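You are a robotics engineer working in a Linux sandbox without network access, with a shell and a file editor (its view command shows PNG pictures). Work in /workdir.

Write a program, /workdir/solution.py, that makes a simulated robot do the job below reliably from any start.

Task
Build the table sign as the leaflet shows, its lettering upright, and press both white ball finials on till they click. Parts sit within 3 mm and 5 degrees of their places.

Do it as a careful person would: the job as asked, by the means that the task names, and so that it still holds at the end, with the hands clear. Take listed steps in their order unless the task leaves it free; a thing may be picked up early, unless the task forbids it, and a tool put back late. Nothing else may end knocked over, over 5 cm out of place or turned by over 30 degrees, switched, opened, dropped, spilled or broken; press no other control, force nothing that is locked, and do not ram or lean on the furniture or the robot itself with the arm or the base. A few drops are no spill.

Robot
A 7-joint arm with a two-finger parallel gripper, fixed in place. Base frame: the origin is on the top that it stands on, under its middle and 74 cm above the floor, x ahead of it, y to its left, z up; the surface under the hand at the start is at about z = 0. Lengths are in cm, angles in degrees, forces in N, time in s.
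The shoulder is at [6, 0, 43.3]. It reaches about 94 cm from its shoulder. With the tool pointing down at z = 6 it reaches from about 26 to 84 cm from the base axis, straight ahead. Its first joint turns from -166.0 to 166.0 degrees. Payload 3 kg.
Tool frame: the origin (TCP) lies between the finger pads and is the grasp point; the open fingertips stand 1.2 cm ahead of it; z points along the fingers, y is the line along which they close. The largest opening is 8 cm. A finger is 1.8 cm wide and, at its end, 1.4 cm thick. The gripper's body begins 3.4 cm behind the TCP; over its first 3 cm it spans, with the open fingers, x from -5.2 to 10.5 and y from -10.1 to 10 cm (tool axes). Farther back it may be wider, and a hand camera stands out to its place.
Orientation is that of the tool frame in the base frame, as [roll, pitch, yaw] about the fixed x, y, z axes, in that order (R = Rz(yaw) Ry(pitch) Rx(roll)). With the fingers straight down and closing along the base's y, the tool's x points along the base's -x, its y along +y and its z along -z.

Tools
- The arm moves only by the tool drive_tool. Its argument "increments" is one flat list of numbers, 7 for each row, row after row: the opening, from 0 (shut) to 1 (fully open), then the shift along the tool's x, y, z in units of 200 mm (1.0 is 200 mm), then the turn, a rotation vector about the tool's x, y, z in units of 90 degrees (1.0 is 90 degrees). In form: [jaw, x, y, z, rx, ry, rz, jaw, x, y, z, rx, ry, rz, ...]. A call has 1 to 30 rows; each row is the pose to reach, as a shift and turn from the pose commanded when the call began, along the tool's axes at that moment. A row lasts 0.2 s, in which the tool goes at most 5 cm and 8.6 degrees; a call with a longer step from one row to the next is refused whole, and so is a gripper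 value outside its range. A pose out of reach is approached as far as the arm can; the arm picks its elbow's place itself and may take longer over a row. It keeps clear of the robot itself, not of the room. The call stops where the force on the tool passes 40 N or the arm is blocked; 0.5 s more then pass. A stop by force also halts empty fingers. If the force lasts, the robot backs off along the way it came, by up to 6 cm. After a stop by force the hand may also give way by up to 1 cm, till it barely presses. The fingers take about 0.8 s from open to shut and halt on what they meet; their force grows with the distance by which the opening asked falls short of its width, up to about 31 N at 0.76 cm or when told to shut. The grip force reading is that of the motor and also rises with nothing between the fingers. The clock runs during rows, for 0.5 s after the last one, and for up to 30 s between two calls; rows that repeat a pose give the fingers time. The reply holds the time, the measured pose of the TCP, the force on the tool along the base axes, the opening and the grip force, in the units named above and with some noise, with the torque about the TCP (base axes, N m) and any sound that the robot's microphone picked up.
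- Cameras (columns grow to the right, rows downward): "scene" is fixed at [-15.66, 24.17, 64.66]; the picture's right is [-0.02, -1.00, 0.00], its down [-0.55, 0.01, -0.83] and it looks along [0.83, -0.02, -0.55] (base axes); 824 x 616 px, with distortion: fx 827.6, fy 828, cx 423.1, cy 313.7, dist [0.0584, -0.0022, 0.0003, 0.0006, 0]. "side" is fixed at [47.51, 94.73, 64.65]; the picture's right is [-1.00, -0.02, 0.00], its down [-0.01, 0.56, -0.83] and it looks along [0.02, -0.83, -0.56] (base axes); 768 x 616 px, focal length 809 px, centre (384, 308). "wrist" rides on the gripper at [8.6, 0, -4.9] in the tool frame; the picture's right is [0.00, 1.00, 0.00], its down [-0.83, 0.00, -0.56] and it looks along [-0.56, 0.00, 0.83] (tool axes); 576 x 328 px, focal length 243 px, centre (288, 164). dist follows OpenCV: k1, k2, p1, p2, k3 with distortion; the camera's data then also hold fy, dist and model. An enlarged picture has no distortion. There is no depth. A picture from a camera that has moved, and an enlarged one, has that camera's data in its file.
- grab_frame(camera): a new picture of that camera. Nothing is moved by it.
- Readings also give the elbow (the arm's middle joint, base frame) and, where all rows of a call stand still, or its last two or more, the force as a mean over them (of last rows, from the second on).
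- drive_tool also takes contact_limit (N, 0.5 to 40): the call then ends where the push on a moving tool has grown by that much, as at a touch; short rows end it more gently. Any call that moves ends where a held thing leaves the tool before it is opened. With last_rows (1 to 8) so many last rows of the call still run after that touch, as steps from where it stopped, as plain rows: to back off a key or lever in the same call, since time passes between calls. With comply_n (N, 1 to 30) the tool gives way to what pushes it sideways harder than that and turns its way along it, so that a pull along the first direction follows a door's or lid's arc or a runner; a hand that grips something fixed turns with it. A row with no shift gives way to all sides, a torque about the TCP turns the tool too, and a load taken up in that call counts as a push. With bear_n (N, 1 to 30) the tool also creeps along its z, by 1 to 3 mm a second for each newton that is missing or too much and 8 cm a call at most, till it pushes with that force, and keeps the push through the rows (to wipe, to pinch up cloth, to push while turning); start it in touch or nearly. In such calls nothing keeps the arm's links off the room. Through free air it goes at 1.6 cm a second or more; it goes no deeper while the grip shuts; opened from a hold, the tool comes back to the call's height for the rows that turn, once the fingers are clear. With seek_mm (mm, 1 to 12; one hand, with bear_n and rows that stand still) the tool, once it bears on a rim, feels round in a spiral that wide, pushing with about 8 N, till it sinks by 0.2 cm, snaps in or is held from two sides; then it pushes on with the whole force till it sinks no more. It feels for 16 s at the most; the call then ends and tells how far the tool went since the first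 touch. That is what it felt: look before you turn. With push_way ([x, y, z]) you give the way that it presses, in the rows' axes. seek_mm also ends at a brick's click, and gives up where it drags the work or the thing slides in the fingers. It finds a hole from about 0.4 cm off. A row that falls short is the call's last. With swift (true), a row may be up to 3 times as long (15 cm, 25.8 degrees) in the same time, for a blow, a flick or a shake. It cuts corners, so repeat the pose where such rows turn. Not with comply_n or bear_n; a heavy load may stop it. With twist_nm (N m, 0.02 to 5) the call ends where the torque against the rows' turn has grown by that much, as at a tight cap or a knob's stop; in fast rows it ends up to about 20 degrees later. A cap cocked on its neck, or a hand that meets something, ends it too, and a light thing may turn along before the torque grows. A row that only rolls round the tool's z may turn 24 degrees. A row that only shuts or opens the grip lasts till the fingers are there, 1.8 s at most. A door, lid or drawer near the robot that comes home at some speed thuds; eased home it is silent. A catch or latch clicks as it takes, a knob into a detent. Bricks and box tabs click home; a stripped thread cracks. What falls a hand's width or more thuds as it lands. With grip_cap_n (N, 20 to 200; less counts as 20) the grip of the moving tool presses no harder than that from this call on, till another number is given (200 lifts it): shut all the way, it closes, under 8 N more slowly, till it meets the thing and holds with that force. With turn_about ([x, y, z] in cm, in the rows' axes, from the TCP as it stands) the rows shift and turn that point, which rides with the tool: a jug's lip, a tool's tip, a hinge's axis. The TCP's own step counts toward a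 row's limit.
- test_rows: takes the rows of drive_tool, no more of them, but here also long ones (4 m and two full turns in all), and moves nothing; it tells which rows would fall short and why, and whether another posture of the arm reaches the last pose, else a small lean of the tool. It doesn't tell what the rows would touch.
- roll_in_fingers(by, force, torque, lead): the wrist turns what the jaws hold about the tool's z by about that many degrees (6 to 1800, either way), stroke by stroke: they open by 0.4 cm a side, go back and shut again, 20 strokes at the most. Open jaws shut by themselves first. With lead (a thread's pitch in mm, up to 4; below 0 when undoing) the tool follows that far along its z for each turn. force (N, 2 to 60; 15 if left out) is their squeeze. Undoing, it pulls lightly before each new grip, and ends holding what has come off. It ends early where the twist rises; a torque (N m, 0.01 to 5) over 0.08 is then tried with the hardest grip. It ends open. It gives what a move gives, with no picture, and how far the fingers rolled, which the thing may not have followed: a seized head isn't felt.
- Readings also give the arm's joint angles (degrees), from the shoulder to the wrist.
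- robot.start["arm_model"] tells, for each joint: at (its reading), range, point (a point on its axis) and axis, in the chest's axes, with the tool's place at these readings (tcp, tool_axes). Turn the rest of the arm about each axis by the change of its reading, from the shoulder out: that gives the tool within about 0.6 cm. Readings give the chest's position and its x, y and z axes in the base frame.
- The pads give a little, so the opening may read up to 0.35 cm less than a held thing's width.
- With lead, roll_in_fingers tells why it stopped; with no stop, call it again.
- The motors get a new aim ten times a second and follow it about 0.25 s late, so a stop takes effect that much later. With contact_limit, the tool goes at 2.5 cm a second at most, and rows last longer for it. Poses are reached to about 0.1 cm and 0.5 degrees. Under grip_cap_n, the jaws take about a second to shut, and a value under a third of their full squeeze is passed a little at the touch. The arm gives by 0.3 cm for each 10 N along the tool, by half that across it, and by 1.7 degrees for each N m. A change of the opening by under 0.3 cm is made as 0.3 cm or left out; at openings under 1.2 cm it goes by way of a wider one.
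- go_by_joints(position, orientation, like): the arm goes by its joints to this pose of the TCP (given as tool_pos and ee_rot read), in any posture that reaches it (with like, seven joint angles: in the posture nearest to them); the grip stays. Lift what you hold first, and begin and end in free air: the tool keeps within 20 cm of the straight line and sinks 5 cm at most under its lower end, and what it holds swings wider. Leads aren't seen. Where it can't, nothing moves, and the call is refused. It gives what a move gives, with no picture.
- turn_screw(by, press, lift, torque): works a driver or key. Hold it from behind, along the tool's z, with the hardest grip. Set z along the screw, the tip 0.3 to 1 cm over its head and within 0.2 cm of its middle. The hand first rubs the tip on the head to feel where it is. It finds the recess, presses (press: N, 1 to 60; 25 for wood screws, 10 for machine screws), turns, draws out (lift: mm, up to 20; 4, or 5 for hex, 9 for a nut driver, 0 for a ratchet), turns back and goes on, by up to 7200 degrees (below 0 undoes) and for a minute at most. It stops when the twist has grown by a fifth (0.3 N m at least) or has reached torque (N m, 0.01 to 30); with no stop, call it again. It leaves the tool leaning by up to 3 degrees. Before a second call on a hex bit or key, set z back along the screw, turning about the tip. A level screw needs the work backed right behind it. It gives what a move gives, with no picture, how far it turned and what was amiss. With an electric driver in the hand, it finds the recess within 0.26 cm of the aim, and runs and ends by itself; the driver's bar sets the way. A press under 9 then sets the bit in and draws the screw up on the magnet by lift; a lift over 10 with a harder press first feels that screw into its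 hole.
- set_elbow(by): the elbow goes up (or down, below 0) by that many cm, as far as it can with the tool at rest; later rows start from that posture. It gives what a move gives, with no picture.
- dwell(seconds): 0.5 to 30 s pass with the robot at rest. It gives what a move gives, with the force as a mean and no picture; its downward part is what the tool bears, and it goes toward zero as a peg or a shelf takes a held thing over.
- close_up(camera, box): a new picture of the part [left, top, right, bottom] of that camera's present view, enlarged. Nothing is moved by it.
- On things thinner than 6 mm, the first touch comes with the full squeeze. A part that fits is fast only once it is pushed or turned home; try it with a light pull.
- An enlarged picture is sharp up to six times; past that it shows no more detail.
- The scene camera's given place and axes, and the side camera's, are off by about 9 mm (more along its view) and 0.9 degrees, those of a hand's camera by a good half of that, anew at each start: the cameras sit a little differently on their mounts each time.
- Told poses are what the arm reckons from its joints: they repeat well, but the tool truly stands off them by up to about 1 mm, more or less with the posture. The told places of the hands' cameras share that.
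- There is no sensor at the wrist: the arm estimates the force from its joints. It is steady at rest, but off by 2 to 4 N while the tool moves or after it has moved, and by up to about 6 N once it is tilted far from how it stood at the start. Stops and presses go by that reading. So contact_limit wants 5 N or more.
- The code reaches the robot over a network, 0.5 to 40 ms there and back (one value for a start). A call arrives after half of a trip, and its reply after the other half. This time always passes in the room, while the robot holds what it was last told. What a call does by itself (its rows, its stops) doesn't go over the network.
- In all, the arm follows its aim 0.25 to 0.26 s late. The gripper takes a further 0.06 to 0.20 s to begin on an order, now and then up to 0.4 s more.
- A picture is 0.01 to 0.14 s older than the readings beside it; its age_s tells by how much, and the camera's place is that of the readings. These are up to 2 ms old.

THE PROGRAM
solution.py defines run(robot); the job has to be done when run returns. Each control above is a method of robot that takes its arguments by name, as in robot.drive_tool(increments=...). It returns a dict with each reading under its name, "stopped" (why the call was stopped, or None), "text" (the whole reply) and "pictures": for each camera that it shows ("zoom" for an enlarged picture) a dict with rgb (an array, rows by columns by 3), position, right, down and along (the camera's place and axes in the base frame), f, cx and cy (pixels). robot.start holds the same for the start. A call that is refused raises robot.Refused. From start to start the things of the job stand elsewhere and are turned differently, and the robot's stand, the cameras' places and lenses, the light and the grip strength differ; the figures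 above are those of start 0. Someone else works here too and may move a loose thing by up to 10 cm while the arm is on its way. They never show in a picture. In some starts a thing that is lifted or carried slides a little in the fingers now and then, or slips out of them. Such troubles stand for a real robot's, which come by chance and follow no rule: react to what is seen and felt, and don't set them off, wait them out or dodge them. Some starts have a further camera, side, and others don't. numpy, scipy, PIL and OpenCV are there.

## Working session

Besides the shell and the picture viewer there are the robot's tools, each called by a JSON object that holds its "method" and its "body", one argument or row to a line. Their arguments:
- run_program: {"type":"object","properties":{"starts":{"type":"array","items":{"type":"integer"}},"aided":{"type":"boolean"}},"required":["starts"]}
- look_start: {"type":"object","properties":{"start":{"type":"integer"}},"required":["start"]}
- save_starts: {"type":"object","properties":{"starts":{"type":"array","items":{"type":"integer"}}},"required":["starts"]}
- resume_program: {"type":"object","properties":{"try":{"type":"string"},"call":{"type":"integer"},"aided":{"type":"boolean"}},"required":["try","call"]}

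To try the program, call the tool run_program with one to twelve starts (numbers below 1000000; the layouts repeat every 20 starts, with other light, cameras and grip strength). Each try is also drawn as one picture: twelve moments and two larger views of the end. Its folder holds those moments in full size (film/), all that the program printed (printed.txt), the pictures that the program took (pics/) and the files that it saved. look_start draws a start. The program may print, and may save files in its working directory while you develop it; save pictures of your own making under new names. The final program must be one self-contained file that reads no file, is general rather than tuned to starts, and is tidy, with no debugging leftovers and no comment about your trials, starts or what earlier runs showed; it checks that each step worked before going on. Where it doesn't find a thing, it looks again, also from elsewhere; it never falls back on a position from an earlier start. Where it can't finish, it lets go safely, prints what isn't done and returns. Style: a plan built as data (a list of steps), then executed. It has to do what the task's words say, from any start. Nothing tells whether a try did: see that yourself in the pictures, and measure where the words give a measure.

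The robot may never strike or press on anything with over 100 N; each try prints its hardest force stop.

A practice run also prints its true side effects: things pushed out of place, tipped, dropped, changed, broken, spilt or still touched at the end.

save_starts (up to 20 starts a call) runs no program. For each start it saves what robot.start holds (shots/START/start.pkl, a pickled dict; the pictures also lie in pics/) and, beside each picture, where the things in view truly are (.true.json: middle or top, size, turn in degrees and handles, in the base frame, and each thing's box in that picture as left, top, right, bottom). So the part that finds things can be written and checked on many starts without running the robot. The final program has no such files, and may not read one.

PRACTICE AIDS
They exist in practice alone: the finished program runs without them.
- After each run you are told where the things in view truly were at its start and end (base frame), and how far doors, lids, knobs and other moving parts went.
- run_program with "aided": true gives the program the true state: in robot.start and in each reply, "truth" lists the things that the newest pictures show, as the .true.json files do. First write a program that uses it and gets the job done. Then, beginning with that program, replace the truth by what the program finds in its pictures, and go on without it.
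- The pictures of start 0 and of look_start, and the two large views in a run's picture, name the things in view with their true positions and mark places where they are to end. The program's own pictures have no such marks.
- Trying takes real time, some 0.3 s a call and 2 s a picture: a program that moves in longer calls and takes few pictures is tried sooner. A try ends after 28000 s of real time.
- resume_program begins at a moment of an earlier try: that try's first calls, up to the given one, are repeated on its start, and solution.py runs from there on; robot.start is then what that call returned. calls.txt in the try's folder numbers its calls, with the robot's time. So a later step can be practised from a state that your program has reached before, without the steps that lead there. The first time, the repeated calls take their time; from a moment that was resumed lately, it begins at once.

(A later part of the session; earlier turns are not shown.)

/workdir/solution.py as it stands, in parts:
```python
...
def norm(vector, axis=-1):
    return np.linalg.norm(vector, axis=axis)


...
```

View /workdir/runs/062_start641/film.png

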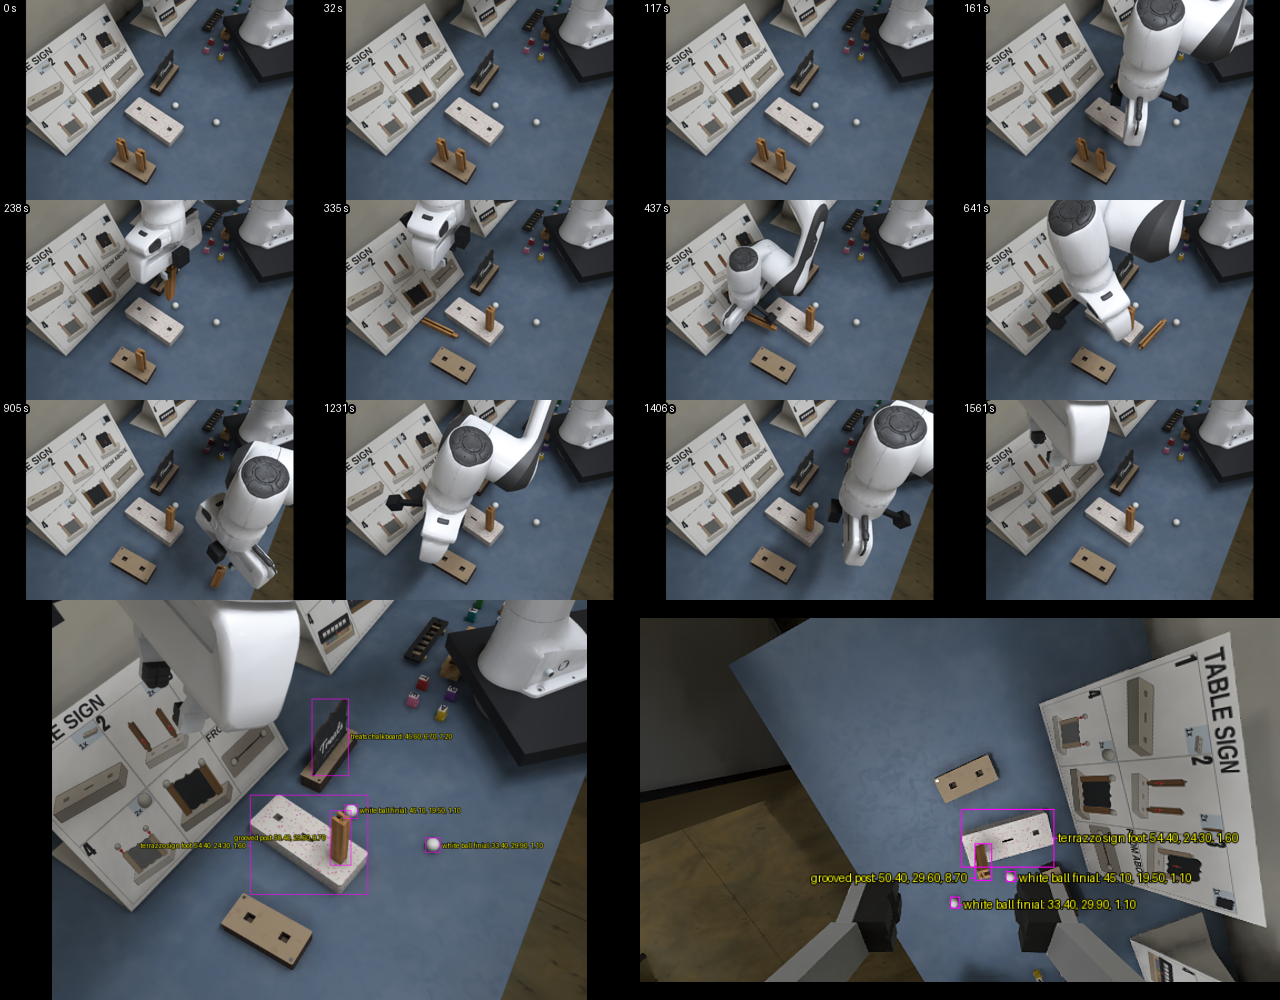

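View /workdir/runs/062_start643/film.png

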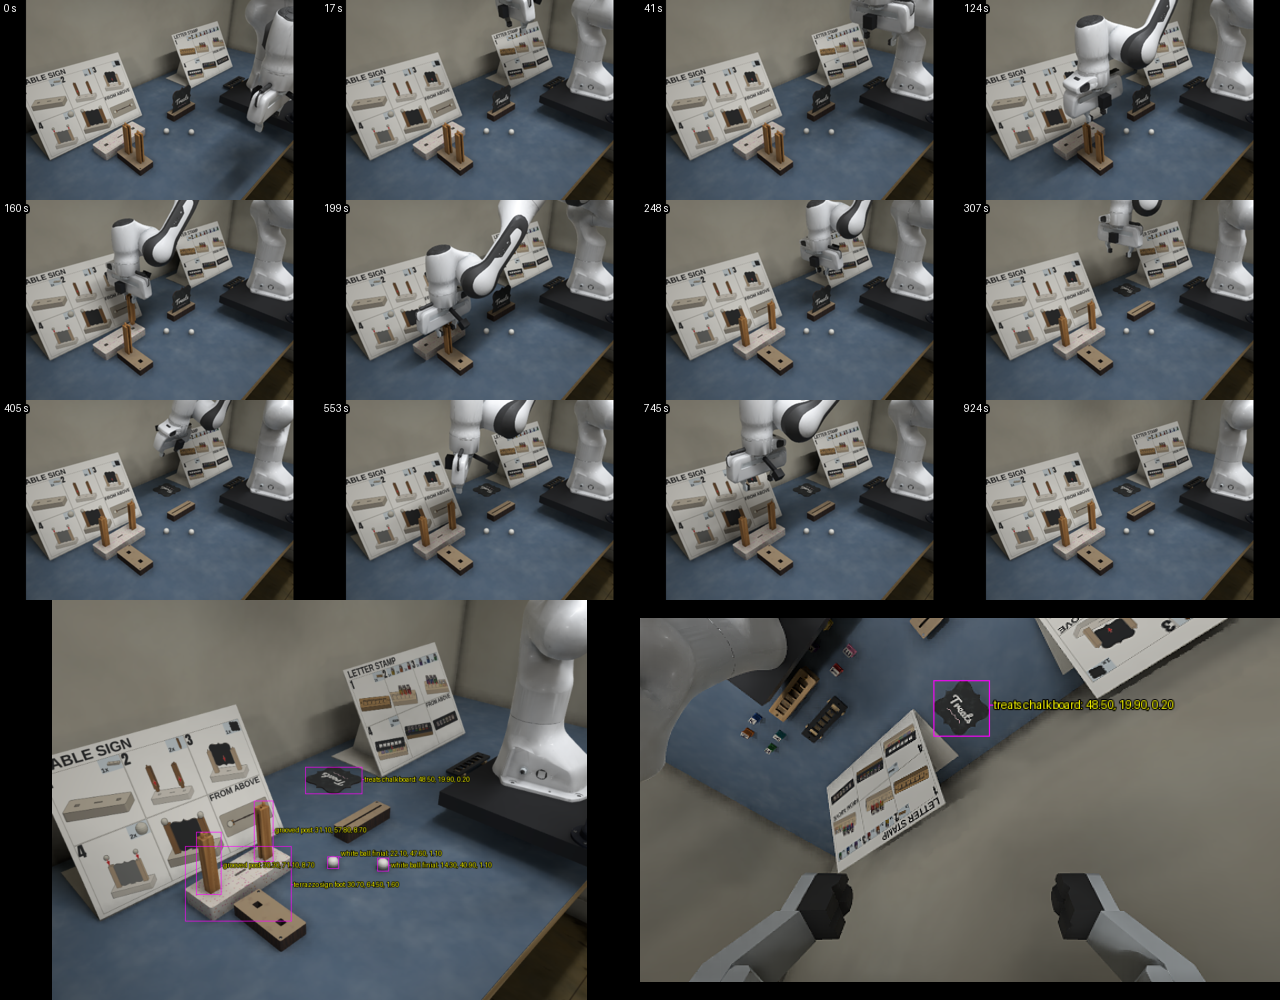

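View /workdir/runs/062_start640/film.png

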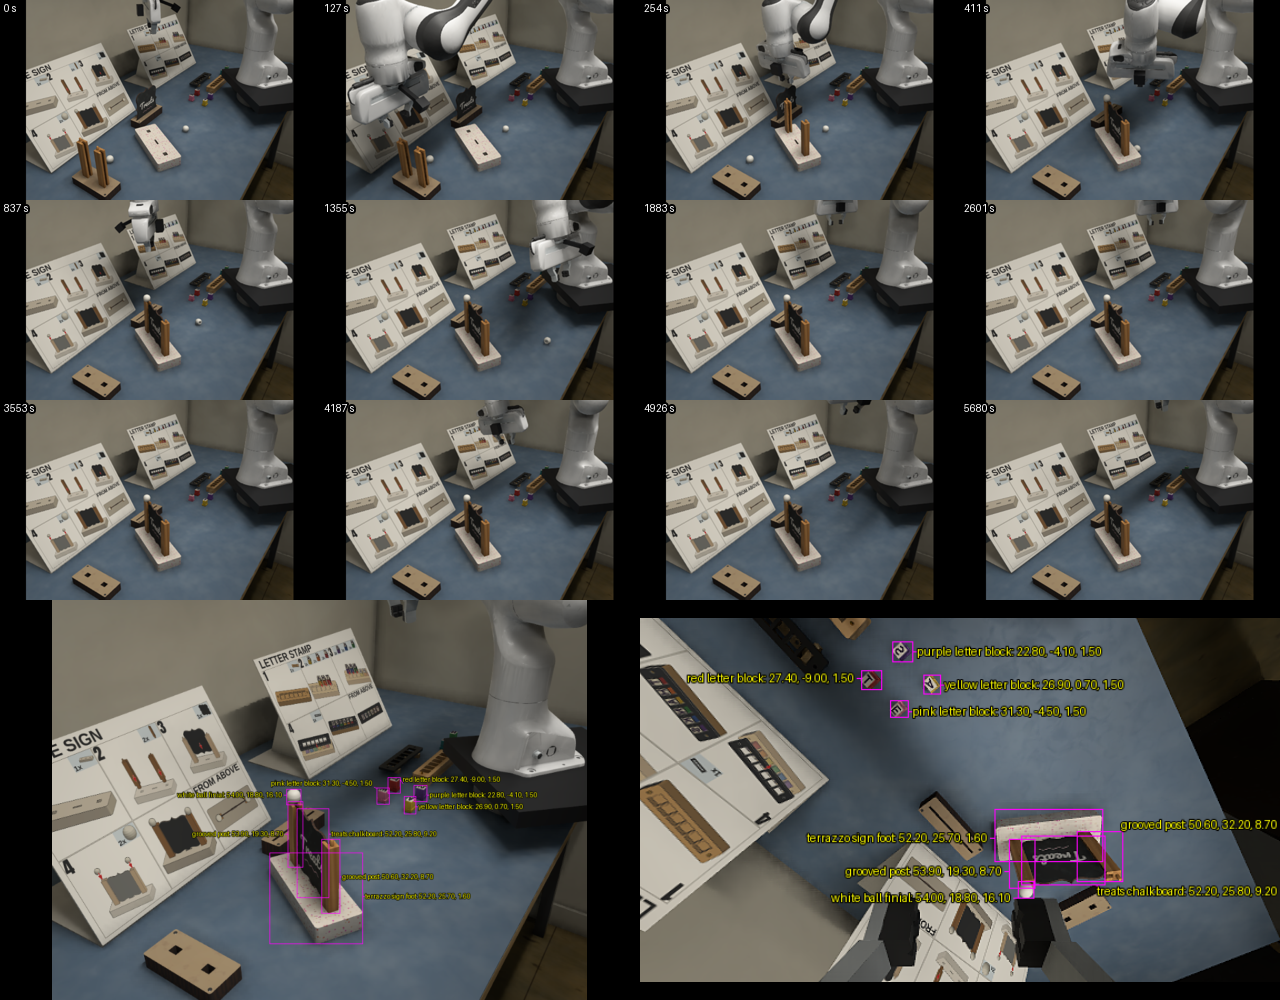

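```bash
cd /workdir && cmp solution.py runs/062_start647/solution.py && cmp solution.py runs/061_start624/solution.py && echo same; grep -ciE "debug|truth|open\(|pickle" solution.py; python3 - <<'E'
import numpy as np
D={624:((41.5,29.4,120),[(38.2,35.1,120),(44.8,23.6,-59)],(41.6,29.4,-60),[(38.0,35.6),(45.1,23.2)]),
625:((15.5,56.9,-144),[(10.1,52.9,-143),(20.9,60.8,36)],(15.5,56.9,-144),[(21.3,61.1),(9.7,52.6)]),
626:((22.5,41.1,11),[(16.0,39.8,-169),(29.0,42.4,12)],(22.5,41.1,-169),[(15.5,39.7),(29.5,42.5)]),
627:((23.8,-61.2,30),[(29.5,-57.8,30),(18.0,-64.5,-150)],(23.8,-61.1,-149),[(29.9,-57.5),(17.6,-64.8)]),
628:((35.6,17.5,82),[(34.6,10.9,-98),(36.6,24.1,81)],(35.5,17.5,-99),[(34.5,10.4),(36.7,24.5)]),
631:((2.3,70.7,115),[(-0.6,76.7,115),(5.2,64.7,-65)],(2.3,70.7,-64),[(-0.8,77.2),(5.4,64.2)]),
632:((8.1,58.8,175),[(14.7,58.3,-4),(1.5,59.4,176)],(8.1,58.8,-5),[(15.2,58.2),(1.0,59.4)]),
633:((20.3,46.2,81),[(19.3,39.6,-99),(21.3,52.8,81)],(20.3,46.2,81),[(21.4,53.3),(19.2,39.1)]),
634:((13.2,44.3,-160),[(7.0,42.1,-160),(19.5,46.6,20)],(13.2,44.4,-160),[(6.5,41.9),(20.0,46.7)]),
635:((14.0,46.7,175),[(7.4,47.2,175),(20.6,46.1,-6)],(14.1,46.7,175),[(6.9,47.2),(21.1,46.1)]),
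636:((25.0,56.7,-158),[(31.2,59.1,22),(18.8,54.1,-158)],(24.9,56.6,-158),[(31.6,59.3),(18.3,53.9)]),
637:((3.2,58.8,86),[(3.7,65.4,87),(2.7,52.1,-95)],(3.2,58.8,-94),[(2.7,51.6),(3.7,65.9)]),
638:((14.0,51.0,19),[(7.7,48.9,-160),(20.3,53.2,19)],(14.0,51.0,-161),[(7.2,48.7),(20.8,53.4)]),
639:((9.6,42.2,-58),[(13.1,36.5,-58),(6.1,47.8,122)],(9.5,42.2,-59),[(5.8,48.2),(13.3,36.1)]),
642:((42.1,-17.1,-22),[(35.9,-14.5,158),(48.2,-19.6,-22)],(42.1,-17.1,157),[(48.7,-19.8),(35.4,-14.3)]),
644:((41.5,29.4,120),[(38.2,35.2,120),(44.8,23.6,-60)],(41.5,29.4,-60),[(38.0,35.6),(45.1,23.2)]),
645:((15.5,56.9,-144),[(10.2,53.0,-143),(20.9,60.9,36)],(15.5,56.9,-143),[(21.3,61.2),(9.8,52.7)]),
646:((22.5,41.1,11),[(16.0,39.8,-169),(29.1,42.4,11)],(22.6,41.2,-169),[(29.5,42.5),(15.5,39.7)]),
647:((23.8,-61.2,30),[(29.5,-57.8,30),(18.0,-64.5,-149)],(23.7,-61.2,-149),[(17.6,-64.8),(29.9,-57.5)])}
w=a=0
for k,(f,ps,b,bs) in D.items():
    u=np.array([np.cos(np.radians(f[2])),np.sin(np.radians(f[2]))]);c=np.array(f[:2])
    e=lambda p,r:min(np.linalg.norm(np.array(p[:2])-c-s*r*u) for s in(1,-1))
    w=max(w,*[e(p,6.65) for p in ps],e(b,0),*[e(p,7.15) for p in bs]);a=max(a,*[abs((p[2]-f[2]+90)%180-90) for p in ps+[b]])
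print(len(D),'worst cm %.2f'%w,'worst deg',a)
E
```

```text
same
0
19 worst cm 0.16 worst deg 1
```

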